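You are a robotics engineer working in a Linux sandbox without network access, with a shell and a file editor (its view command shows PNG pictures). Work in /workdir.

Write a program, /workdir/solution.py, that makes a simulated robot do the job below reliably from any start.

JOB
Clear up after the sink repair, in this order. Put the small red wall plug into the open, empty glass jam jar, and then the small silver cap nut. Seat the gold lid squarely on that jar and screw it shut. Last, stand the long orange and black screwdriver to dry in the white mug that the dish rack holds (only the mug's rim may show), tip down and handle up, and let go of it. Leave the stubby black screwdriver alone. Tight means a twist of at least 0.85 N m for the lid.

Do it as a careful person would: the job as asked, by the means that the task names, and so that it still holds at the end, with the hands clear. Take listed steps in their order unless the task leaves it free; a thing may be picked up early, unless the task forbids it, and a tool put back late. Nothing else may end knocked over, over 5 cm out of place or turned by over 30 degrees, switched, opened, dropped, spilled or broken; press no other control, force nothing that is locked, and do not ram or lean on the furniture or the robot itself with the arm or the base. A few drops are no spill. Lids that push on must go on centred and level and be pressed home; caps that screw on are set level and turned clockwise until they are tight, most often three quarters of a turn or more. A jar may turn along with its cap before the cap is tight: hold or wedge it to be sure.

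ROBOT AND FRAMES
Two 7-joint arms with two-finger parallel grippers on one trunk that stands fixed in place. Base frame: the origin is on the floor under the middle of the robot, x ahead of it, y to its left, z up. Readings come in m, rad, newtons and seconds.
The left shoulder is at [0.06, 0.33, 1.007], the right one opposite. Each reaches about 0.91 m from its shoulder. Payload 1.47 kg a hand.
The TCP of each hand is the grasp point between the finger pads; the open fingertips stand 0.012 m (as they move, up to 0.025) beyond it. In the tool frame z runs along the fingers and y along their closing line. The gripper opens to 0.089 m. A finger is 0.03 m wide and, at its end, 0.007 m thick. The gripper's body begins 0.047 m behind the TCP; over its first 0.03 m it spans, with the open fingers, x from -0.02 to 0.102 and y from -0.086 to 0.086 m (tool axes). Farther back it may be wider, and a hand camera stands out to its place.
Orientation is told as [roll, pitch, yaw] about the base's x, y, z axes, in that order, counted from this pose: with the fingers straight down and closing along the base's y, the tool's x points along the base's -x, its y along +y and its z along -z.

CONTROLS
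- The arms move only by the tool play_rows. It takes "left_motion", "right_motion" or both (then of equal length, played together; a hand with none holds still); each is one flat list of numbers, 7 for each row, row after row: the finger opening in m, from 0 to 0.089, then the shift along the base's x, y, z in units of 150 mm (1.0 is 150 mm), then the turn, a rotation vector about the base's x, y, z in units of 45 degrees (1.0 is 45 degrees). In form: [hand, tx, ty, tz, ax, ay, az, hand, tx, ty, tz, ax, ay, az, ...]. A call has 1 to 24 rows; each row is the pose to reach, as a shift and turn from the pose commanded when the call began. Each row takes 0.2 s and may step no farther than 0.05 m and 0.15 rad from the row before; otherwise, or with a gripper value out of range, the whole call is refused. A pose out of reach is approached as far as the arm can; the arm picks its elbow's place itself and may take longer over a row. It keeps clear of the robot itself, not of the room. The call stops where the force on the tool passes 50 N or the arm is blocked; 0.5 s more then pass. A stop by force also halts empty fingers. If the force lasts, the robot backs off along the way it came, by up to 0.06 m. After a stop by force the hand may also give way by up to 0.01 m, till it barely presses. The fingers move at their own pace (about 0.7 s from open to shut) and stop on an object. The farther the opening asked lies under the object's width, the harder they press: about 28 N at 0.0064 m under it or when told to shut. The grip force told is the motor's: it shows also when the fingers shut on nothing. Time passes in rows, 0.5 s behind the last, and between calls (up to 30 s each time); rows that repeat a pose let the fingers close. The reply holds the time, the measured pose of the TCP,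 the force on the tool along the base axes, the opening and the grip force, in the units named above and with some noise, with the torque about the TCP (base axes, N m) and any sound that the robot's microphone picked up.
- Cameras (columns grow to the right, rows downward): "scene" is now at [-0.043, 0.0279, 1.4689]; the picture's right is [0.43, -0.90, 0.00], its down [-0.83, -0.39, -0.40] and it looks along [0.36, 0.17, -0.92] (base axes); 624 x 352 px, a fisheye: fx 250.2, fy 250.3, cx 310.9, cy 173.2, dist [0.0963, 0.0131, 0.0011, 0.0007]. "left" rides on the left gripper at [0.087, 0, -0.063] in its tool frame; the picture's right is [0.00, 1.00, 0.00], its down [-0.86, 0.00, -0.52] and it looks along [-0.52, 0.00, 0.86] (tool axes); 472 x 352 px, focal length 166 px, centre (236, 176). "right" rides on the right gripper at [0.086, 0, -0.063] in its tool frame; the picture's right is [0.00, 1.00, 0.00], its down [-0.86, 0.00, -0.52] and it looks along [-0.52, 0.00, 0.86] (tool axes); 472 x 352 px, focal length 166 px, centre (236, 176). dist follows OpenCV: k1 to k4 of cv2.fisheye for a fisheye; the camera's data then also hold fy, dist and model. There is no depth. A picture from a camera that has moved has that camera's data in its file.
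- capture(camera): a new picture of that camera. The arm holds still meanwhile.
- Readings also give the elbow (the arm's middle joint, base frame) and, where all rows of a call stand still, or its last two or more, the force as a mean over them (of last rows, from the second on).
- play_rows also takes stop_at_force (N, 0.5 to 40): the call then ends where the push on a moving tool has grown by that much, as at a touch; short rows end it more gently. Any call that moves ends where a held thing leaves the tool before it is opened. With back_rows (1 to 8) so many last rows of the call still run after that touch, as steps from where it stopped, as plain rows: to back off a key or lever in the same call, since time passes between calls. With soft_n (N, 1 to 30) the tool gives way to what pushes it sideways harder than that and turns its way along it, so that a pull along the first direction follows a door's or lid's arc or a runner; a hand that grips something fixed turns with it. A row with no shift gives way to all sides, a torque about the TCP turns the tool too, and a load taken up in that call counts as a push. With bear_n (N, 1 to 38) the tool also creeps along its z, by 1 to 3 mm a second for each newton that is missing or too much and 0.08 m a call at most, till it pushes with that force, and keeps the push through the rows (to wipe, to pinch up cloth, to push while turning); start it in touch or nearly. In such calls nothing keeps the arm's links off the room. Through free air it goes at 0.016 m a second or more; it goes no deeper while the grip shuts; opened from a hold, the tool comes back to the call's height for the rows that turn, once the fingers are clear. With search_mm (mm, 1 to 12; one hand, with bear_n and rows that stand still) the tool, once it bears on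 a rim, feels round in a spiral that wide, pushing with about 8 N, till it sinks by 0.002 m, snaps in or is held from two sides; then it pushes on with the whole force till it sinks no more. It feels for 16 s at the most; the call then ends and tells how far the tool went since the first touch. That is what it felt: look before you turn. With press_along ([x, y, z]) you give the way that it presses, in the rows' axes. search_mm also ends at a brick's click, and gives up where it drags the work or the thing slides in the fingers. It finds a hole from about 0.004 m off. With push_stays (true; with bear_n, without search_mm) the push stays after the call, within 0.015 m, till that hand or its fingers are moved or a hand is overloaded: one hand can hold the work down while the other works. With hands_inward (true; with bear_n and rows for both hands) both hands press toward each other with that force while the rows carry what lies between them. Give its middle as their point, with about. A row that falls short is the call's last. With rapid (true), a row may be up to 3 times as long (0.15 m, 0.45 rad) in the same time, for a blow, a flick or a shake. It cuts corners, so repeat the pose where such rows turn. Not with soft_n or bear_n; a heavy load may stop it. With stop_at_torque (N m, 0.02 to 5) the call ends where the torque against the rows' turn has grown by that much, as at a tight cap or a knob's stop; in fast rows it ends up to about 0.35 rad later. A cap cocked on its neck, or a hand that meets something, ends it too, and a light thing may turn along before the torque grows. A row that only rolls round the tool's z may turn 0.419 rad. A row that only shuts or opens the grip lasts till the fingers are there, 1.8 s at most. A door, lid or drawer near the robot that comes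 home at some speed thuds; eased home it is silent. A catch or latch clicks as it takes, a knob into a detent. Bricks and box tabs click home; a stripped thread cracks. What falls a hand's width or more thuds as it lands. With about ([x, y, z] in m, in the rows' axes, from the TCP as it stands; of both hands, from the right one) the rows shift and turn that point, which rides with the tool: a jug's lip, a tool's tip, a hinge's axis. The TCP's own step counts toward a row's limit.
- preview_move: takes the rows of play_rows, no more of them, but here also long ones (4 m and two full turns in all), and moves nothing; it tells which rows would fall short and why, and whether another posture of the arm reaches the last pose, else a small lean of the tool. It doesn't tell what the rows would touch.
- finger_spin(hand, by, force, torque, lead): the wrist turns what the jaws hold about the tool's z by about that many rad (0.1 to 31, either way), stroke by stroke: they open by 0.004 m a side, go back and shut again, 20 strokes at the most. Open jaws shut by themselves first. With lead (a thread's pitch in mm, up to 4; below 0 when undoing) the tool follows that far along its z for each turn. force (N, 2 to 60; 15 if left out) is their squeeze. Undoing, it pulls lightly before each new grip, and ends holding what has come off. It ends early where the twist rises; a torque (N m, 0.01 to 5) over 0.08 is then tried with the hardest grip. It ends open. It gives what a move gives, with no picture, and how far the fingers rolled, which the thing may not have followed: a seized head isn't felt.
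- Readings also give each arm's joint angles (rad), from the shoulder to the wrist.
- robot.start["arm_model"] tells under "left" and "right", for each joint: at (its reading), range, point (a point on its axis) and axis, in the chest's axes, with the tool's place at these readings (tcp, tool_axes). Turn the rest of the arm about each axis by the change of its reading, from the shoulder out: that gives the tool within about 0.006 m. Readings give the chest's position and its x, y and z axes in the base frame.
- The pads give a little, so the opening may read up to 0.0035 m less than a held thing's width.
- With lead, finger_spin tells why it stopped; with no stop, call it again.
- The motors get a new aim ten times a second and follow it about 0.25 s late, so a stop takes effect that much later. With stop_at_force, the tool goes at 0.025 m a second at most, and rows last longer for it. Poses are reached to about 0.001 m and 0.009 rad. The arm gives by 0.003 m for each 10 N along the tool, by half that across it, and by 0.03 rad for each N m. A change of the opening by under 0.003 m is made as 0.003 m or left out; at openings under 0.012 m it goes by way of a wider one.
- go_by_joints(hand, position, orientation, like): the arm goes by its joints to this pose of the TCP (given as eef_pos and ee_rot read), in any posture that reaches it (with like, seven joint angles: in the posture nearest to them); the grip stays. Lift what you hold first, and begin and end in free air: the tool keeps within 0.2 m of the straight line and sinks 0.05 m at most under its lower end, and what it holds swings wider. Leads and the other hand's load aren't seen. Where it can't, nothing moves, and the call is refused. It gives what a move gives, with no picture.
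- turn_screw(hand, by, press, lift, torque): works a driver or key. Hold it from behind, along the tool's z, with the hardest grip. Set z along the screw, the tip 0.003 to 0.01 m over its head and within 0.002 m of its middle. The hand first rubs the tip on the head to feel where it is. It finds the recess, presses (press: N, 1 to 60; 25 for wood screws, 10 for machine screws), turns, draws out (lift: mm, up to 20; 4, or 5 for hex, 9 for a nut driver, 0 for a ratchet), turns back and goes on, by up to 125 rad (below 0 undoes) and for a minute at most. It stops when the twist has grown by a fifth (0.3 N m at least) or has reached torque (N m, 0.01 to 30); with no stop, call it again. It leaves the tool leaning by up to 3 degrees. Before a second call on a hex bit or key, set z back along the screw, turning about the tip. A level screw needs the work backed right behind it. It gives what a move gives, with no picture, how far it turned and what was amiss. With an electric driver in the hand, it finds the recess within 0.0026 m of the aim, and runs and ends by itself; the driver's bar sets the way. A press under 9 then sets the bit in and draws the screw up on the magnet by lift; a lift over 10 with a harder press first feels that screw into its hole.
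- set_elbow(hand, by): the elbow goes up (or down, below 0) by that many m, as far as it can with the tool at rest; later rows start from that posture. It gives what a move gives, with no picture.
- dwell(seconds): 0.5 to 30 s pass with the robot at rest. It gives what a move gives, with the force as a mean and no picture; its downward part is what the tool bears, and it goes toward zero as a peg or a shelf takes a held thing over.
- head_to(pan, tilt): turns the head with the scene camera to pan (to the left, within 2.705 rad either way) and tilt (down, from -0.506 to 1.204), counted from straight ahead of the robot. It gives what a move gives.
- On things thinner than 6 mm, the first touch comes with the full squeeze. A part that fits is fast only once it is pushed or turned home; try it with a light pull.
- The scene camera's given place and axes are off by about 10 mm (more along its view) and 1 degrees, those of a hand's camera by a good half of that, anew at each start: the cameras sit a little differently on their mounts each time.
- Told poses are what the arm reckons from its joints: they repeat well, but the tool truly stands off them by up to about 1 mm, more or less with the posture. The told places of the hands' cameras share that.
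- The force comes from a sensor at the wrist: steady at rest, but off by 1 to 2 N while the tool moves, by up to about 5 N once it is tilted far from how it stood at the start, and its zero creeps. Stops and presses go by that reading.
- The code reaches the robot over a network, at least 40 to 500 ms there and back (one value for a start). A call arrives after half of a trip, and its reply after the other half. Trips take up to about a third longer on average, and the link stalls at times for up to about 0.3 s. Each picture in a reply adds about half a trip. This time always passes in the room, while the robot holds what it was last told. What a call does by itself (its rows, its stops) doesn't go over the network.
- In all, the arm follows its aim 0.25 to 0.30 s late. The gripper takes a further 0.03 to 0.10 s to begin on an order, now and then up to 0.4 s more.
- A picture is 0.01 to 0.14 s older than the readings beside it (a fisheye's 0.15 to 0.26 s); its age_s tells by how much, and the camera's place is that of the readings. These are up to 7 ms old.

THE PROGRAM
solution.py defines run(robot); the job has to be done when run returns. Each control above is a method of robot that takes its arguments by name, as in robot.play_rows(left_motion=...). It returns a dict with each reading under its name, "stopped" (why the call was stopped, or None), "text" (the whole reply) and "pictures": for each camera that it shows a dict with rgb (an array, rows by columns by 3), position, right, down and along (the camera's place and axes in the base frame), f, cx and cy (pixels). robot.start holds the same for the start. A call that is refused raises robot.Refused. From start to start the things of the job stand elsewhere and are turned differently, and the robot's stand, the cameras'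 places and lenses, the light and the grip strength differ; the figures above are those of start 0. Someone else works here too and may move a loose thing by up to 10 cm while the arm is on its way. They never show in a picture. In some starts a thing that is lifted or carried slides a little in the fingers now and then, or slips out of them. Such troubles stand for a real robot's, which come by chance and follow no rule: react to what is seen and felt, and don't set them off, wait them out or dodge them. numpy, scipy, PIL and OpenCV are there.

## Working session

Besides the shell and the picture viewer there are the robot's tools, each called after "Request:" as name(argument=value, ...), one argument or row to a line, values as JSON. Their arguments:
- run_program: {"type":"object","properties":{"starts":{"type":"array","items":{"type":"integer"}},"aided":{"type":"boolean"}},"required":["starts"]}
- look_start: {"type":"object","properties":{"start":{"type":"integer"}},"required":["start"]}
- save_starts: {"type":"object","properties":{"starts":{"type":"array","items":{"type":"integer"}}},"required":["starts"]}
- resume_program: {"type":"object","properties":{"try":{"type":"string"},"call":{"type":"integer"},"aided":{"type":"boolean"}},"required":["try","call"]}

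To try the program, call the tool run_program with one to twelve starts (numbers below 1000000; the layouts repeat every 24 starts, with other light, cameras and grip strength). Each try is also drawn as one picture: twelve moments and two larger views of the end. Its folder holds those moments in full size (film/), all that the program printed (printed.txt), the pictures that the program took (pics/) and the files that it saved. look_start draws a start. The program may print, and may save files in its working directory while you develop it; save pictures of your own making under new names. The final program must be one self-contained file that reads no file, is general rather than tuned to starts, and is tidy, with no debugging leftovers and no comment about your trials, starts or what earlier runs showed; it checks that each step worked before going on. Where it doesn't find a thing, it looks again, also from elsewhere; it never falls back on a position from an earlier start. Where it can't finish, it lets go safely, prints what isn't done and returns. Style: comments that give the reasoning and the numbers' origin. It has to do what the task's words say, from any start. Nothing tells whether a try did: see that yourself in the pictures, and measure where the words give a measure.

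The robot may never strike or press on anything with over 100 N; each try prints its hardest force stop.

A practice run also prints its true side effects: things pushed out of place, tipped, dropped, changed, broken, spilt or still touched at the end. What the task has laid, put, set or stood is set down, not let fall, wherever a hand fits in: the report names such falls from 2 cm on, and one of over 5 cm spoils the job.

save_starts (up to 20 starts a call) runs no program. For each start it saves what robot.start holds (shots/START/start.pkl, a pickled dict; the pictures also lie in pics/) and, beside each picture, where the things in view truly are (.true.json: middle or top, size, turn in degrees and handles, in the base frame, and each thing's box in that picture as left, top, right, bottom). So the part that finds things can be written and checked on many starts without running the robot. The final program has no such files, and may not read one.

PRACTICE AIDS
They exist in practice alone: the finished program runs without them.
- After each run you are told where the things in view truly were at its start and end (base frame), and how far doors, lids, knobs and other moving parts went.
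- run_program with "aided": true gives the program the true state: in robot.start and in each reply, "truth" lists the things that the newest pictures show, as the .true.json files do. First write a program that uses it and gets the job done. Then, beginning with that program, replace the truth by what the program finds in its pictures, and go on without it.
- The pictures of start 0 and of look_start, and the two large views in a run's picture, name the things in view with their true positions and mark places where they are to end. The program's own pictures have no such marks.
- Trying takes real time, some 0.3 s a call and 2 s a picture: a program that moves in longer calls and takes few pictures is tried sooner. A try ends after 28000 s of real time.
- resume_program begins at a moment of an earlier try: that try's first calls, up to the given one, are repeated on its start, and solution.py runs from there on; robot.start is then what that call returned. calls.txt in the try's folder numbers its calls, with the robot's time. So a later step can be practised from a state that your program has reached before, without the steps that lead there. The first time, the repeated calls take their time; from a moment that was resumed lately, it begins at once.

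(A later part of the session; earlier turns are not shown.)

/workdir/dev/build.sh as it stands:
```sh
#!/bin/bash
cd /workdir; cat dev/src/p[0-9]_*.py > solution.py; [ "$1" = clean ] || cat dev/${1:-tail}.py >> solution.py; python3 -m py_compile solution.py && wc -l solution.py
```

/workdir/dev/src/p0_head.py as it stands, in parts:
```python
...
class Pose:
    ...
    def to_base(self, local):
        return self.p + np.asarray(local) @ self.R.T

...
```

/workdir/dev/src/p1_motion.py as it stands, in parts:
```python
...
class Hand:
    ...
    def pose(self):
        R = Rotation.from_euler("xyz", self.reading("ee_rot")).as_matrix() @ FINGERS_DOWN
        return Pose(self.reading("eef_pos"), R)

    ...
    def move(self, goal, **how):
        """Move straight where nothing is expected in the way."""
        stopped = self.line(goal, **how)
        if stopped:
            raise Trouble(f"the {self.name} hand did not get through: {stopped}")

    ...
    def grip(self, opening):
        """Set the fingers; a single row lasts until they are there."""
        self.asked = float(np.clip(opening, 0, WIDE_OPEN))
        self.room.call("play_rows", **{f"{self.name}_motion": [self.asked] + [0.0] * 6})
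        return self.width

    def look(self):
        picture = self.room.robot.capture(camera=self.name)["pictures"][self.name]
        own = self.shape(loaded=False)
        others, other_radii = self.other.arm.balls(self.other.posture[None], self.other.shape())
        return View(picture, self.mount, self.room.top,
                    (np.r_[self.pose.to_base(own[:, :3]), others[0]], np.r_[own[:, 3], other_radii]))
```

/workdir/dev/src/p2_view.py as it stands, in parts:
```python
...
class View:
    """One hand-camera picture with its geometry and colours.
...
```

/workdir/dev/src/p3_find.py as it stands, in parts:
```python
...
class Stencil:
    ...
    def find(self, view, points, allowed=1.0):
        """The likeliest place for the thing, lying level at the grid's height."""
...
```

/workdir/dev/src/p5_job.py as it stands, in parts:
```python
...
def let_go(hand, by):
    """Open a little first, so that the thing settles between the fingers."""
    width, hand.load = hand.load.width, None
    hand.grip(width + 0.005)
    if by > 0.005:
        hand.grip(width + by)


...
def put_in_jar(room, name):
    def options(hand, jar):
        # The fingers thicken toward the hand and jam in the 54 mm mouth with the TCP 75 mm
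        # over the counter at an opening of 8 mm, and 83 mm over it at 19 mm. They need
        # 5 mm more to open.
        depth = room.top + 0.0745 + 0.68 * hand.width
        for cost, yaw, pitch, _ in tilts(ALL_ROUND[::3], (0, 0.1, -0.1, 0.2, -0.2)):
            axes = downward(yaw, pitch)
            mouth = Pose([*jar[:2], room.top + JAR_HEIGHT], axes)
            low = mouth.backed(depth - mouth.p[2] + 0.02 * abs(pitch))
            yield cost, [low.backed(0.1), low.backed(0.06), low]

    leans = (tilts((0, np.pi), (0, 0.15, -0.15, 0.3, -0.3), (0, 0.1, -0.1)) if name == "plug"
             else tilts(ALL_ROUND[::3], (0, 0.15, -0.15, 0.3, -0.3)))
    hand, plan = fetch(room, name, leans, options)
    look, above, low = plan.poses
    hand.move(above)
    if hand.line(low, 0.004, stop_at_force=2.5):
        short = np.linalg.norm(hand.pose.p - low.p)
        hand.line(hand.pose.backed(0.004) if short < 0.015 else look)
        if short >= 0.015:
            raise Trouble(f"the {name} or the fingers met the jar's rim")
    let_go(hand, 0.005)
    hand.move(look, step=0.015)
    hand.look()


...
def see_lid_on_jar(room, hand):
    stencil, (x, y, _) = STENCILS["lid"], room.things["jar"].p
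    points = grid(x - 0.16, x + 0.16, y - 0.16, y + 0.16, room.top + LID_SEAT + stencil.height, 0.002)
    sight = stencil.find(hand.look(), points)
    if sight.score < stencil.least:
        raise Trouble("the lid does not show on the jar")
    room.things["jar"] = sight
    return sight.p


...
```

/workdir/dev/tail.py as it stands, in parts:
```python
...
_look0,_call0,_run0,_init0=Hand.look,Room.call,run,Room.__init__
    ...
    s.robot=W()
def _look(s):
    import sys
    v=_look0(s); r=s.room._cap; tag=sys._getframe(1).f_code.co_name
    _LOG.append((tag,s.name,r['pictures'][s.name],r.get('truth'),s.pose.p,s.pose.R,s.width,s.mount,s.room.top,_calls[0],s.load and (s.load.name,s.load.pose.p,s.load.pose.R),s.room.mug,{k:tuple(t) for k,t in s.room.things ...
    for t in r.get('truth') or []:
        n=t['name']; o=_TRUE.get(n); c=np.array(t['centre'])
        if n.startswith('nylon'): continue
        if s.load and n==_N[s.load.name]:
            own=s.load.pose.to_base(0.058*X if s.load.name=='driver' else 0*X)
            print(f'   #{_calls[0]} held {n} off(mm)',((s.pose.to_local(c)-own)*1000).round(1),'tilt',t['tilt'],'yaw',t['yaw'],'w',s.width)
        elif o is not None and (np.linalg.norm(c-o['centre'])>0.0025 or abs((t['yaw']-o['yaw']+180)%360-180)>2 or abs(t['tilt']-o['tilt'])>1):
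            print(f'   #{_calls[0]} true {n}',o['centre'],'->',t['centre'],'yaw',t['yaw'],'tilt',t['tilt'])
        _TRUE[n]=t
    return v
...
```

Request:
run_program(
  starts=[0],
  aided=true,
)

```text
start 0: the program crashed; ended at 540 s after 236 calls; force stops 0; side effects: jam jar was pushed out of place; jam jar is still touched; picture: runs/013_start0/film.png
truly, at the start (base frame, m): wall plug middle [0.426, 0.092, 0.935], turned -113.0 degrees; empty jam jar middle [0.394, -0.103, 0.979], turned -117.0 degrees; cap nut middle [0.554, -0.064, 0.938], turned -40.0 degrees; cross screwdriver middle [0.47, 0.19, 0.945], turned 0.0 degrees; lid middle [0.47, 0.01, 0.937], turned 0.0 degrees; stubby screwdriver middle [0.44, -0.26, 0.946], turned 0.0 degrees; mug middle [0.737, 0.214, 1.005], turned 100.0 degrees
truly, at the end (base frame, m): wall plug middle [0.315, -0.539, 1.121], turned -123.0 degrees; empty jam jar middle [0.329, -0.52, 1.162], turned -107.0 degrees; cap nut middle [0.332, -0.536, 1.124], turned -110.0 degrees; cross screwdriver middle [0.47, 0.19, 0.945], turned 0.0 degrees; rack mug top [0.735, 0.2, 0.964], turned 65.0 degrees; green beaker middle [0.835, 0.24, 1.053], turned 0.0 degrees; mug middle [0.737, 0.214, 1.005], turned 100.0 degrees; dish rack middle [0.782, 0.127, 1.025], turned 0.0 degrees; pink chopping board middle [0.909, 0.19, 1.071], turned 0.0 degrees; steel bowl middle [0.79, 0.03, 1.008], turned 0.0 degrees; nylon spatula middle [0.878, -0.119, 1.124], turned 7.0 degrees; sink tap spout middle [0.787, 0.563, 1.202], turned to 0.0 degrees (shut 0.0, open 60.0); sink tap lever middle [0.865, 0.503, 1.002], turned to 0.0 degrees (shut 0.0, open 40.0); stubby screwdriver middle [0.44, -0.26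, 0.946], turned 0.0 degrees; yellow sponge middle [0.9, 0.46, 0.948]; lid middle [0.47, 0.01, 0.937], turned 0.0 degrees
truly, parts that move: glass wall cupboard flap turns from 0 (shut) to 85 (open) degrees: 0 at the start, 0 to 0 on the way, 0 at the end; sink tap spout turns from 0 (shut) to 60 (open) degrees: 0 at the start, 0 to 0 on the way, 0 at the end; sink tap lever turns from 0 (shut) to 40 (open) degrees: 0 at the start, 0 to 0 on the way, 0 at the end
 0.019, 0.958] yaw 28.0 tilt 30
   #214 true empty jam jar [0.329, -0.52, 1.161] -> [0.47, 0.008, 0.999] yaw 3.0 tilt 0
   #214 true cap nut [0.339, -0.54, 1.124] -> [0.471, 0.03, 0.962] yaw 41.0 tilt 97
   #217 true wall plug [0.491, 0.019, 0.958] -> [0.317, -0.54, 1.121] yaw -122.0 tilt 30
   #217 true empty jam jar [0.47, 0.008, 0.999] -> [0.329, -0.52, 1.162] yaw -147.0 tilt 0
   #217 true cap nut [0.471, 0.03, 0.962] -> [0.339, -0.54, 1.125] yaw -109.0 tilt 97
   #221 true wall plug [0.317, -0.54, 1.121] -> [0.49, 0.019, 0.958] yaw 28.0 tilt 30
   #221 true empty jam jar [0.329, -0.52, 1.162] -> [0.47, 0.008, 0.999] yaw 3.0 tilt 0
   #221 true cap nut [0.339, -0.54, 1.125] -> [0.471, 0.03, 0.961] yaw 41.0 tilt 97
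   #224 true wall plug [0.49, 0.019, 0.958] -> [0.322, -0.542, 1.121] yaw -105.0 tilt 30
   #224 true empty jam jar [0.47, 0.008, 0.999] -> [0.329, -0.52, 1.162] yaw -107.0 tilt 0
   #224 true cap nut [0.471, 0.03, 0.961] -> [0.336, -0.534, 1.125] yaw -92.0 tilt 97
   #228 true wall plug [0.322, -0.542, 1.121] -> [0.487, 0.015, 0.958] yaw 8.0 tilt 30
   #228 true empty jam jar [0.329, -0.52, 1.162] -> [0.47, 0.008, 0.999] yaw 3.0 tilt 0
   #228 true cap nut [0.336, -0.534, 1.125] -> [0.469, 0.03, 0.961] yaw -15.0 tilt 97
   #231 true wall plug [0.487, 0.015, 0.958] -> [0.315, -0.539, 1.12] yaw -123.0 tilt 30
   #231 true empty jam jar [0.47, 0.008, 0.999] -> [0.329, -0.52, 1.161] yaw -107.0 tilt 0
   #231 true cap nut [0.469, 0.03, 0.961] -> [0.333, -0.536, 1.124] yaw -110.0 tilt 97
seat: the lid was never where it had been seen
screw: the lid does not show on the jar
cpu 111
Traceback (most recent call last):
  File "solution.py", line 1290, in run
    try: _run0(robot)
         ~~~~~^^^^^^^
  File "solution.py", line 1242, in run
    step()
    ~~~~^^
  File "solution.py", line 1238, in <lambda>
    ("driver", lambda: stand_driver(room))]
                       ~~~~~~~~~~~~^^^^^^
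  File "solution.py", line 1181, in stand_driver
    sight = room.see_mug(hand.look(), *(np.repeat(room.mug[:2], 2) + [-0.1, 0.1, -0.1, 0.1]))
                         ~~~~~~~~~^^
  File "solution.py", line 1270, in _look
    n=t['name']; o=_TRUE.get(n); c=np.array(t['centre'])
                                            ~^^^^^^^^^^
KeyError: 'centre'
```

```bash
cd /workdir; head -50 runs/013_start0/printed.txt | cut -c1-200
```

```text
   #30 true pistachio [0.667, -0.423, 0.942] -> [0.653, -0.441, 0.942] yaw -100.0 tilt 162
   #30 true pistachio [0.653, -0.441, 0.942] -> [0.685, -0.419, 0.943] yaw 116.0 tilt 53
   #30 true pistachio [0.685, -0.419, 0.943] -> [0.674, -0.434, 0.941] yaw -148.0 tilt 17
   #30 true pistachio [0.674, -0.434, 0.941] -> [0.697, -0.42, 0.942] yaw 145.0 tilt 162
   #43 held wall plug off(mm) [ 0.1  0.4 -0.7] tilt 2 yaw -120.0 w 0.0081
   #48 true wall plug [0.393, -0.103, 1.089] -> [0.394, -0.101, 0.938] yaw -118.0 tilt 30
   #59 held cap nut off(mm) [-0.6  0.1 -2.8] tilt 0 yaw -41.0 w 0.0189
   #64 true wall plug [0.394, -0.101, 0.938] -> [0.394, -0.1, 1.039] yaw -118.0 tilt 30
   #64 true empty jam jar [0.394, -0.103, 0.979] -> [0.394, -0.103, 1.08] yaw -118.0 tilt 0
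   #64 true cap nut [0.392, -0.102, 1.099] -> [0.379, -0.117, 1.043] yaw -28.0 tilt 97
   #67 true wall plug [0.394, -0.1, 1.039] -> [0.469, 0.012, 0.958] yaw -88.0 tilt 30
   #67 true empty jam jar [0.394, -0.103, 1.08] -> [0.471, 0.01, 0.999] yaw -88.0 tilt 0
   #67 true cap nut [0.379, -0.117, 1.043] -> [0.464, -0.011, 0.962] yaw 1.0 tilt 97
   #70 true wall plug [0.469, 0.012, 0.958] -> [0.331, -0.524, 1.12] yaw 92.0 tilt 30
   #70 true empty jam jar [0.471, 0.01, 0.999] -> [0.329, -0.521, 1.162] yaw 92.0 tilt 0
   #70 true cap nut [0.464, -0.011, 0.962] -> [0.335, -0.501, 1.124] yaw -178.0 tilt 98
   #74 true wall plug [0.331, -0.524, 1.12] -> [0.483, 0.028, 0.958] yaw -129.0 tilt 30
   #74 true empty jam jar [0.329, -0.521, 1.162] -> [0.47, 0.009, 0.999] yaw -148.0 tilt 0
   #74 true cap nut [0.335, -0.501, 1.124] -> [0.461, 0.029, 0.961] yaw -49.0 tilt 97
   #77 true wall plug [0.483, 0.028, 0.958] -> [0.35, -0.531, 1.121] yaw 148.0 tilt 30
   #77 true empty jam jar [0.47, 0.009, 0.999] -> [0.329, -0.521, 1.162] yaw 132.0 tilt 0
   #77 true cap nut [0.461, 0.029, 0.961] -> [0.308, -0.535, 1.124] yaw -39.0 tilt 97
   #81 true wall plug [0.35, -0.531, 1.121] -> [0.451, 0.022, 0.958] yaw -42.0 tilt 30
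   #81 true empty jam jar [0.329, -0.521, 1.162] -> [0.47, 0.008, 0.999] yaw -58.0 tilt 0
   #81 true cap nut [0.308, -0.535, 1.124] -> [0.492, 0.021, 0.961] yaw 130.0 tilt 98
   #84 true wall plug [0.451, 0.022, 0.958] -> [0.339, -0.502, 1.121] yaw -118.0 tilt 30
   #84 true empty jam jar [0.47, 0.008, 0.999] -> [0.33, -0.521, 1.162] yaw -148.0 tilt 0
   #84 true cap nut [0.492, 0.021, 0.961] -> [0.309, -0.533, 1.125] yaw 126.0 tilt 97
   #88 true wall plug [0.339, -0.502, 1.121] -> [0.452, -0.003, 0.958] yaw 33.0 tilt 30
   #88 true empty jam jar [0.33, -0.521, 1.162] -> [0.47, 0.008, 0.999] yaw 2.0 tilt 0
   #88 true cap nut [0.309, -0.533, 1.125] -> [0.493, 0.012, 0.961] yaw -83.0 tilt 97
   #91 true wall plug [0.452, -0.003, 0.958] -> [0.338, -0.503, 1.121] yaw -117.0 tilt 30
   #91 true empty jam jar [0.47, 0.008, 0.999] -> [0.329, -0.52, 1.162] yaw -148.0 tilt 0
   #91 true cap nut [0.493, 0.012, 0.961] -> [0.321, -0.541, 1.125] yaw 126.0 tilt 98
   #95 true wall plug [0.338, -0.503, 1.121] -> [0.453, -0.002, 0.958] yaw 32.0 tilt 30
   #95 true empty jam jar [0.329, -0.52, 1.162] -> [0.47, 0.009, 0.999] yaw 2.0 tilt 0
   #95 true cap nut [0.321, -0.541, 1.125] -> [0.487, 0.023, 0.961] yaw -84.0 tilt 97
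   #98 true wall plug [0.453, -0.002, 0.958] -> [0.339, -0.504, 1.121] yaw -117.0 tilt 30
   #98 true empty jam jar [0.47, 0.009, 0.999] -> [0.329, -0.52, 1.162] yaw -148.0 tilt 0
   #98 true cap nut [0.487, 0.023, 0.961] -> [0.324, -0.541, 1.125] yaw 127.0 tilt 97
   #102 true wall plug [0.339, -0.504, 1.121] -> [0.453, -0.001, 0.958] yaw 32.0 tilt 30
   #102 true empty jam jar [0.329, -0.52, 1.162] -> [0.47, 0.008, 0.999] yaw 2.0 tilt 0
   #102 true cap nut [0.324, -0.541, 1.125] -> [0.483, 0.026, 0.961] yaw -82.0 tilt 97
   #105 true wall plug [0.453, -0.001, 0.958] -> [0.33, -0.506, 1.121] yaw -78.0 tilt 30
   #105 true empty jam jar [0.47, 0.008, 0.999] -> [0.329, -0.52, 1.162] yaw -108.0 tilt 0
   #105 true cap nut [0.483, 0.026, 0.961] -> [0.313, -0.538, 1.125] yaw 147.0 tilt 98
seat: the lid was never where it had been seen
   #109 true wall plug [0.33, -0.506, 1.121] -> [0.457, 0.009, 0.958] yaw 33.0 tilt 30
   #109 true empty jam jar [0.329, -0.52, 1.162] -> [0.47, 0.008, 0.999] yaw 2.0 tilt 0
   #109 true cap nut [0.313, -0.538, 1.125] -> [0.465, 0.033, 0.961] yaw -157.0 tilt 98
```

View /workdir/runs/013_start0/film.png

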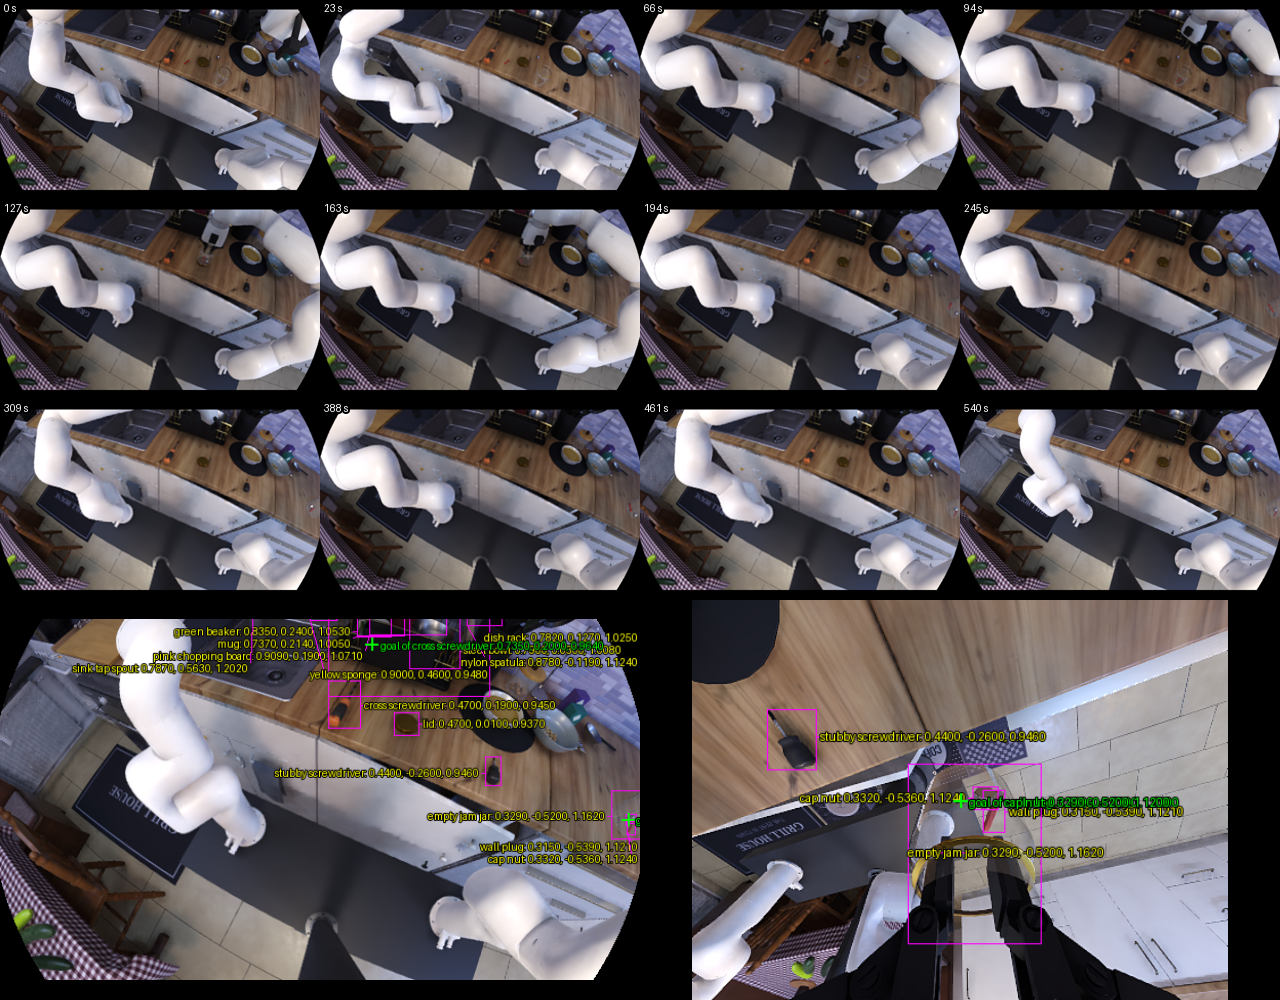

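```bash
cd /workdir; cat > dev/calls.py <<'E'
import pickle,sys,numpy as np
np.set_printoptions(precision=4,suppress=True,linewidth=220)
C=pickle.load(open(sys.argv[1]+'/calls.pkl','rb')); a,b=int(sys.argv[2]),int(sys.argv[3])
for n,c,k,r in C:
    if a<=n<=b:
        hs=[k['hand']] if 'hand' in k else [h for h in('left','right') if h+'_motion' in k] or ['left']
        for h in hs:
            ex={x:y for x,y in k.items() if 'motion' not in x and x not in('hand','position','orientation','like')}
            m=k.get(h+'_motion'); 
            print(n,'%.0fs'%r['time'],c[:4],h[0],(len(m)//7,round(m[-7],4)) if m else '',ex or '',np.array(r[h+'_eef_pos']),np.round(r[h+'_ee_rot'],2),'F',np.round(r[h+'_force'],1),'M',np.round(r[h+'_moment'],2),'w',r[h+'_grip_width'],r[h+'_finger_force'],(r['stopped'] or '')[:25])
E
python3 dev/calls.py runs/013_start0 33 64
```

```text
33 66s go_b r   [0.4266 0.0921 1.0398] [0.   0.   2.76] F [-0.6 -0.3 -0.4] M [ 0.05 -0.04  0.  ] w 0.0888 0.1 
34 67s play r (1, 0.03)  [0.4272 0.0913 1.0401] [0.   0.   2.76] F [ 0.   0.  -0.1] M [0.02 0.   0.  ] w 0.0297 0.0 
36 70s play r (1, 0.03)  [0.4269 0.0931 1.0414] [-0.01 -0.    2.75] F [ 0.1 -0.2 -0.5] M [0.03 0.02 0.01] w 0.0297 0.0 
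37 74s play r (9, 0.03) {'stop_at_force': 3.0} [0.426  0.0923 0.9587] [0.   0.   2.75] F [-0.1  0.  -0.2] M [0.01 0.   0.  ] w 0.0297 0.0 
38 76s play r (10, 0.03) {'stop_at_force': 3.0} [0.4265 0.0925 0.9544] [ 0.   -0.    2.75] F [-0.1 -0.4  0.5] M [0.01 0.02 0.  ] w 0.0297 0.1 stopped in row 7 (right h
39 77s play r (1, 0.03)  [0.4261 0.0927 0.9553] [0.   0.   2.76] F [ 0.   0.  -0.2] M [0.01 0.01 0.  ] w 0.0297 0.0 
40 78s play r (1, 0.0)  [0.426  0.0925 0.9555] [-0.    0.    2.76] F [ 0.   0.1 -0.2] M [0.   0.02 0.  ] w 0.0081 28.0 
41 80s play r (6, 0.0)  [0.4263 0.0921 1.0397] [ 0.   -0.    2.75] F [-0.1  0.3 -0.7] M [-0.04  0.03  0.  ] w 0.0081 27.7 
42 82s go_b r   [ 0.3927 -0.1023  1.1101] [0.   0.   2.62] F [ 0.1 -0.1 -0.4] M [0.03 0.02 0.  ] w 0.0081 27.5 
44 85s play r (2, 0.0)  [ 0.3933 -0.1027  1.0695] [-0.   -0.    2.62] F [-0.1  0.  -0.3] M [ 0.   -0.01  0.  ] w 0.0081 27.9 
45 89s play r (15, 0.0) {'stop_at_force': 2.5} [ 0.393  -0.1025  1.0088] [-0.   -0.    2.62] F [ 0.1 -0.1 -0.2] M [0.02 0.03 0.  ] w 0.0081 27.9 
46 90s play r (1, 0.0131)  [ 0.393  -0.1024  1.0102] [-0.   -0.    2.62] F [ 0.6  0.  -0.3] M [0.   0.02 0.01] w 0.012 0.0 
47 92s play r (7, 0.0131)  [ 0.3921 -0.102   1.109 ] [0.   0.   2.62] F [-0.1 -0.4 -0.1] M [ 0.08 -0.02  0.  ] w 0.0129 0.0 
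49 94s go_b r   [ 0.5529 -0.0647  1.0412] [ 0.   -0.    2.62] F [ 0.1 -0.9 -1.1] M [ 0.11 -0.02 -0.01] w 0.0129 0.1 
50 95s play r (1, 0.04)  [ 0.5525 -0.0645  1.0416] [0.   0.   2.62] F [ 0.  -0.1 -0.3] M [ 0.03  0.01 -0.01] w 0.0396 0.0 
52 98s play r (1, 0.04)  [ 0.5549 -0.0647  1.0417] [0.   0.   2.62] F [ 0.  -0.2 -0.3] M [ 0.04 -0.01 -0.01] w 0.0396 0.1 
53 102s play r (9, 0.04) {'stop_at_force': 3.0} [ 0.5541 -0.065   0.9593] [-0.   -0.    2.62] F [ 0.1 -0.3 -0.4] M [ 0.06  0.   -0.01] w 0.0396 0.1 
54 104s play r (10, 0.04) {'stop_at_force': 3.0} [ 0.5545 -0.0647  0.9538] [-0.   -0.    2.61] F [-0.2 -0.3  0.4] M [ 0.04 -0.01  0.  ] w 0.0396 0.9 stopped in row 7 (right h
55 105s play r (1, 0.04)  [ 0.5545 -0.0647  0.9568] [0.   0.   2.62] F [ 0.  -0.1 -0.2] M [0.03 0.   0.  ] w 0.0396 0.0 
56 106s play r (1, 0.0)  [ 0.5546 -0.0647  0.9567] [0.   0.   2.62] F [-0.1 -0.2 -0.5] M [ 0.04 -0.02  0.  ] w 0.0189 28.1 
57 108s play r (6, 0.0)  [ 0.5548 -0.0654  1.0416] [0.   0.   2.62] F [ 0.  -0.1 -0.5] M [ 0.03  0.   -0.01] w 0.0189 27.6 
58 109s go_b r   [ 0.3925 -0.1022  1.117 ] [-0.   -0.    2.62] F [ 0.4 -0.2 -0.4] M [0.05 0.05 0.  ] w 0.0189 28.1 
60 112s play r (2, 0.0)  [ 0.3935 -0.1029  1.0782] [0.   0.   2.62] F [ 0.  -0.2 -0.3] M [ 0.05 -0.01  0.  ] w 0.0189 27.8 
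61 116s play r (16, 0.0) {'stop_at_force': 2.5} [ 0.3931 -0.1032  1.0168] [0.   0.   2.62] F [-0.1 -0.1 -0.5] M [ 0.03 -0.03  0.  ] w 0.0183 27.9 
62 117s play r (1, 0.0239)  [ 0.3931 -0.1034  1.0163] [0.   0.   2.61] F [ 0.4  0.1 -1.1] M [ 0.11 -0.01 -0.01] w 0.0201 0.1 
63 119s play r (7, 0.0239)  [ 0.3933 -0.1027  1.1172] [0.   0.   2.62] F [-0.2 -0.2 -2.3] M [ 0.05 -0.02  0.  ] w 0.0201 0.0 
```

```bash
cd /workdir; python3 - <<'E'
p='dev/tail.py'; s=open(p).read()
s=s.replace("""        n=t['name']; o=_TRUE.get(n); c=np.array(t['centre'])
        if n.startswith('nylon'): continue
""","""        n=t['name']
        if n not in _N.values(): continue
        o=_TRUE.get(n); c=np.array(t['centre'])
""")
open(p,'w').write(s)
p='dev/src/p5_job.py'; s=open(p).read()
s=s.replace('''        # The fingers thicken toward the hand and jam in the 54 mm mouth with the TCP 75 mm
        # over the counter at an opening of 8 mm, and 83 mm over it at 19 mm. They need
        # 5 mm more to open.
        depth = room.top + 0.0745 + 0.68 * hand.width
''','''        # The fingers thicken toward the hand. They touch the 54 mm mouth with the TCP 80 mm
        # over the counter at an opening of 12 mm, and 86 mm over it at 20 mm. This leaves
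        # room to open by 5 mm, and 4 mm of height for being off centre.
        depth = room.top + 0.071 + 0.78 * (hand.width + 0.005) + 0.004
''')
s=s.replace('''    let_go(hand, 0.005)
    hand.move(look, step=0.015)
''','''    let_go(hand, 0.005)
    print("shut", hand.width, hand.grip(0))
    hand.move(look, step=0.015)
''')
open(p,'w').write(s)
E
dev/build.sh
```

```text
1294 solution.py
```

Request:
run_program(
  starts=[0],
  aided=true,
)

```text
start 0: the program ran to its end; ended at 177 s after 96 calls; force stops 0; side effects: jam jar is still touched; picture: runs/014_start0/film.png
truly, at the start (base frame, m): wall plug middle [0.426, 0.092, 0.935], turned -113.0 degrees; empty jam jar middle [0.394, -0.103, 0.979], turned -117.0 degrees; cap nut middle [0.554, -0.064, 0.938], turned -40.0 degrees; cross screwdriver middle [0.47, 0.19, 0.945], turned 0.0 degrees; lid middle [0.47, 0.01, 0.937], turned 0.0 degrees; stubby screwdriver middle [0.44, -0.26, 0.946], turned 0.0 degrees; mug middle [0.737, 0.214, 1.005], turned 100.0 degrees
truly, at the end (base frame, m): wall plug middle [0.391, -0.125, 0.938], turned 84.0 degrees; empty jam jar middle [0.393, -0.103, 0.979], turned -117.0 degrees; cap nut middle [0.383, -0.108, 0.942], turned -96.0 degrees; cross screwdriver middle [0.47, 0.19, 0.945], turned 0.0 degrees; lid middle [0.393, -0.103, 1.025], turned -1.0 degrees; stubby screwdriver middle [0.44, -0.26, 0.946], turned 0.0 degrees; dip bowl middle [0.655, -0.255, 0.96], turned 0.0 degrees; round table mat middle [0.675, -0.265, 0.931], turned 0.0 degrees; frying pan middle [0.56, -0.05, 0.703], turned 60.0 degrees; steel bowl middle [0.79, 0.03, 1.008], turned 0.0 degrees; grey bowl middle [0.685, -0.453, 0.962], turned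 0.0 degrees; dish rack middle [0.782, 0.127, 1.025], turned 0.0 degrees
truly, parts that move: glass wall cupboard flap turns from 0 (shut) to 85 (open) degrees: 0 at the start, 0 to 0 on the way, 0 at the end; sink tap spout turns from 0 (shut) to 60 (open) degrees: 0 at the start, 0 to 0 on the way, 0 at the end
   #43 held wall plug off(mm) [ 0.7  0.3 -0.7] tilt 2 yaw -120.0 w 0.0081
shut 0.0129 0.0
   #49 true wall plug [0.393, -0.103, 1.094] -> [0.391, -0.125, 0.938] yaw 85.0 tilt 150
   #60 held cap nut off(mm) [-0.2  0.8 -2.7] tilt 2 yaw -41.0 w 0.0189
shut 0.0204 0.0
   #66 true cap nut [0.393, -0.102, 1.105] -> [0.383, -0.108, 0.942] yaw -95.0 tilt 0
   #78 held lid off(mm) [1.7 0.3 1.6] tilt 0 yaw 0.0 w 0.0639
seat 0.0003076727184836175
   #86 true lid [0.35, -0.102, 1.095] -> [0.394, -0.103, 1.025] yaw 0.0 tilt 0
hold 0.0732 27.6 -1.2500000000000002 [-0.119 -0.105  0.862  2.529  2.473  0.918 -2.662]
screw: the lid does not show on the jar
driver: no clear way for the left arm
driver: no clear way for the left arm
driver: no clear way for the left arm
driver: no clear way for the left arm
cpu 43
```

```bash
cd /workdir; python3 dev/calls.py runs/014_start0 61 96; cat > dev/pics.py <<'E'
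import pickle,sys,numpy as np,cv2
L=pickle.load(open(sys.argv[1]+'/log.pkl','rb')); want=[int(a) for a in sys.argv[2].split(',')]; cols=int(sys.argv[3]) if len(sys.argv)>3 else 3; sc=float(sys.argv[4]) if len(sys.argv)>4 else 1
ims=[]
for l in L:
    if l[9] in want:
        im=cv2.resize(np.ascontiguousarray(l[2]['rgb'][...,::-1]),None,fx=sc,fy=sc,interpolation=cv2.INTER_CUBIC); cv2.putText(im,f'{l[9]} {l[0]} {l[1]}',(4,14),0,0.5,(0,255,255),1); ims.append(im)
while len(ims)%cols: ims.append(ims[0]*0)
cv2.imwrite('/tmp/p.png',np.vstack([np.hstack(ims[i:i+cols]) for i in range(0,len(ims),cols)]))
print([(l[9],l[0]) for l in L if l[0] not in('calibrate','find_mug')])
E
python3 dev/pics.py runs/014_start0 49,66,78,86,95,96,70
```

```text
61 114s play r (2, 0.0)  [ 0.3933 -0.1021  1.0825] [0.   0.   2.62] F [-0.3 -0.2 -0.1] M [ 0.04 -0.04  0.  ] w 0.0189 27.5 
62 119s play r (15, 0.0) {'stop_at_force': 2.5} [ 0.3926 -0.1028  1.0242] [-0.   -0.    2.62] F [-0.2  0.  -0.5] M [ 0.02 -0.03  0.  ] w 0.0189 28.3 
63 120s play r (1, 0.0239)  [ 0.3927 -0.1028  1.0241] [-0.   -0.    2.61] F [ 0.3  0.  -0.5] M [-0.01 -0.01  0.01] w 0.0204 0.0 
64 121s play r (1, 0.0)  [ 0.3927 -0.1028  1.0241] [-0.   -0.    2.61] F [ 0.  -0.1 -0.4] M [ 0.03 -0.01  0.  ] w 0.0 23.0 
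65 123s play r (7, 0.0)  [ 0.3937 -0.1021  1.1236] [-0.    0.    2.62] F [-0.2  0.  -0.5] M [ 0.02 -0.03  0.  ] w 0.0 22.6 
67 125s go_b r   [0.4699 0.0108 1.0362] [ 0.01 -0.   -3.14] F [ 0.1 -0.1 -0.6] M [0.04 0.01 0.  ] w 0.0 22.4 
68 126s play r (1, 0.086)  [0.4698 0.011  1.0367] [ 0.   -0.   -3.14] F [ 0.  -0.1 -0.3] M [0.03 0.   0.  ] w 0.0861 0.1 
70 129s play r (1, 0.086)  [0.4682 0.0104 1.0361] [-0.01  0.    3.14] F [-0.3 -0.3 -0.6] M [ 0.05 -0.03 -0.01] w 0.0861 0.1 
71 133s play r (9, 0.086) {'stop_at_force': 3.0} [0.4683 0.0105 0.9492] [ 0.    0.   -3.14] F [-0.2  0.1 -0.4] M [ 0.01 -0.03  0.  ] w 0.0861 0.1 
72 135s play r (11, 0.086) {'stop_at_force': 3.0} [0.4689 0.0099 0.9432] [ 0.    0.   -3.14] F [ 0.  -0.6  0.9] M [0.05 0.05 0.02] w 0.0861 0.1 stopped in row 7 (right h
73 136s play r (1, 0.086)  [0.4683 0.0106 0.9515] [ 0.   -0.    3.14] F [ 0.1 -0.2 -0.4] M [ 0.05  0.03 -0.01] w 0.0861 0.0 
74 138s play r (1, 0.0)  [0.4684 0.0106 0.9514] [ 0.   -0.    3.14] F [-0.2 -0.2 -0.3] M [ 0.04 -0.02 -0.01] w 0.0639 28.0 
75 139s play r (6, 0.0)  [0.4686 0.011  1.0363] [ 0.   -0.   -3.14] F [-0.1  0.2 -0.6] M [-0.02 -0.01 -0.01] w 0.0639 28.0 
76 142s go_b r   [ 0.3964 -0.0346  1.1948] [-0.19  0.12 -3.08] F [ 0.1 -0.8 -0.3] M [0.14 0.02 0.02] w 0.0639 27.4 
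77 143s go_b r   [ 0.348  -0.1017  1.109 ] [0.   0.   3.14] F [-0.1  0.  -0.1] M [ 0.02 -0.01 -0.01] w 0.0639 27.7 
79 147s play r (3, 0.0)  [ 0.3927 -0.1023  1.0652] [ 0.   -0.    3.14] F [-0.3 -0.1 -0.5] M [ 0.03 -0.05  0.  ] w 0.0639 27.9 
80 148s play r (1, 0.0)  [ 0.3938 -0.1019  1.0651] [ 0.   -0.    3.14] F [-0.3  0.3 -0.4] M [-0.02 -0.04  0.  ] w 0.0639 28.1 
81 149s play r (2, 0.0) {'stop_at_force': 3.0} [ 0.3933 -0.102   1.0451] [ 0.   -0.01  3.13] F [ 0.   0.1 -0.6] M [0.   0.   0.01] w 0.0639 27.7 
82 151s play r (8, 0.0) {'stop_at_force': 3.0} [ 0.3929 -0.1021  1.0391] [ 0.   -0.    3.13] F [-0.3 -0.2  0. ] M [ 0.01 -0.01  0.01] w 0.0639 27.5 stopped in row 7 (right h
83 152s play r (1, 0.0689)  [ 0.3936 -0.1014  1.0392] [0.01 0.   3.13] F [-0.2  0.1 -0.3] M [ 0.   -0.02  0.01] w 0.0687 0.1 
84 153s play r (1, 0.0839)  [ 0.3936 -0.1014  1.0392] [0.01 0.   3.13] F [-0.1  0.2 -0.2] M [-0.01 -0.01  0.  ] w 0.0837 0.0 
85 155s play r (4, 0.0839)  [ 0.3477 -0.1022  1.1282] [-0.    0.   -3.14] F [-0.1  0.  -0.3] M [ 0.01 -0.01  0.  ] w 0.0837 0.0 
87 158s go_b r   [ 0.3295 -0.5209  1.1995] [0.  0.  0.7] F [ 0.1 -0.1 -0.2] M [0.03 0.03 0.  ] w 0.0837 0.1 
88 159s play l (1, 0.089)  [0.3298 0.5202 1.1999] [-0.   0.  -0.7] F [-0.2  0.4 -0.1] M [-0.05 -0.02  0.  ] w 0.0888 0.1 
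89 165s go_b l   [ 0.3684 -0.0308  1.0566] [-0.02  1.45  1.87] F [-2.1  0.7  0.7] M [0.08 0.08 0.17] w 0.0888 0.1 
90 166s play l (2, 0.089)  [ 0.3685 -0.0317  0.9973] [-0.01  1.45  1.88] F [-1.6  1.   0.3] M [0.02 0.08 0.09] w 0.0888 0.1 
91 169s play l (7, 0.089) {'stop_at_force': 3} [ 0.3911 -0.0969  0.9884] [0.05 1.45 1.94] F [-2.1  0.9  0.4] M [0.03 0.08 0.17] w 0.0888 0.1 
92 171s play l (1, 0.0)  [ 0.3905 -0.0963  0.9886] [0.06 1.45 1.96] F [-2.2  0.3  0. ] M [-0.02  0.06  0.17] w 0.0732 27.6 
93 172s play r (1, 0.082)  [ 0.3303 -0.52    1.1995] [0.  0.  0.7] F [-0.1 -0.1 -0.1] M [0.02 0.01 0.  ] w 0.0807 0.1 
94 174s go_b r   [ 0.3925 -0.1011  1.1185] [0.   0.   2.34] F [-0.1  0.  -0.7] M [ 0.01 -0.01  0.  ] w 0.0807 0.0 
96 176s go_b r   [ 0.3298 -0.5206  1.1996] [-0.  0. -0.] F [-0.9 -0.3 -0.2] M [ 0.05 -0.12  0.  ] w 0.0807 0.0 
[(35, 'take'), (43, 'over_jar'), (49, 'put_in_jar'), (52, 'take'), (60, 'over_jar'), (66, 'put_in_jar'), (69, 'take'), (78, 'over_jar'), (86, 'see_lid_on_jar'), (95, 'see_lid_on_jar')]
```

View /tmp/p.png

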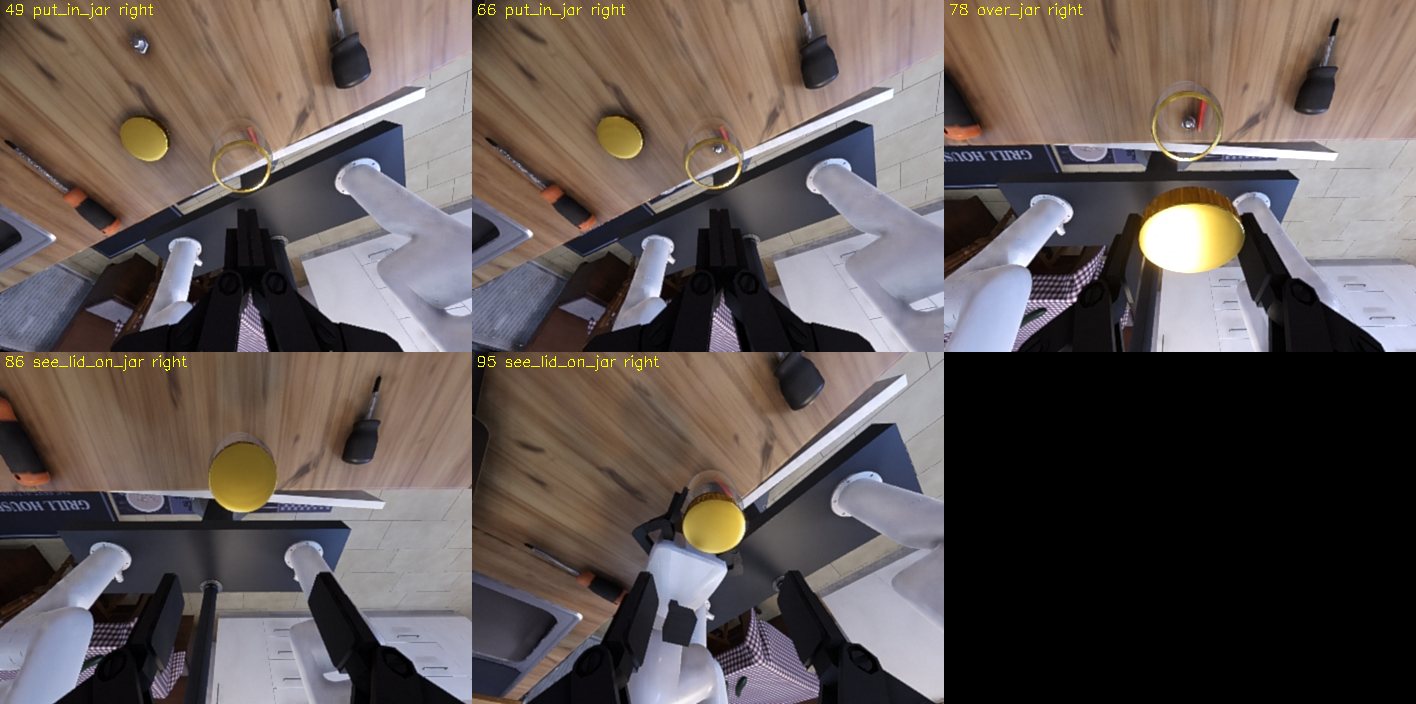

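```bash
cd /workdir; python3 - <<'E'
p='dev/src/p1_motion.py'; s=open(p).read()
s=s.replace('''    def look(self):
''','''    def look(self, above=0.0):
        """A picture, in which the parts of the robot that are higher than `above` are masked."""
''')
s=s.replace('''        return View(picture, self.mount, self.room.top,
                    (np.r_[self.pose.to_base(own[:, :3]), others[0]], np.r_[own[:, 3], other_radii]))
''','''        centres, radii = np.r_[self.pose.to_base(own[:, :3]), others[0]], np.r_[own[:, 3], other_radii]
        high = centres[:, 2] > above
        return View(picture, self.mount, self.room.top, (centres[high], radii[high]))
''')
open(p,'w').write(s)
p='dev/src/p5_job.py'; s=open(p).read()
s=s.replace("sight = stencil.find(hand.look(), points)","sight = stencil.find(hand.look(points[0, 0, 2] + 0.01), points)")
open(p,'w').write(s)
p='dev/tail.py'; s=open(p).read()
s=s.replace("def _look(s):","def _look(s,*a):").replace("v=_look0(s);","v=_look0(s,*a);")
open(p,'w').write(s)
E
dev/build.sh
```

```text
1296 solution.py
```

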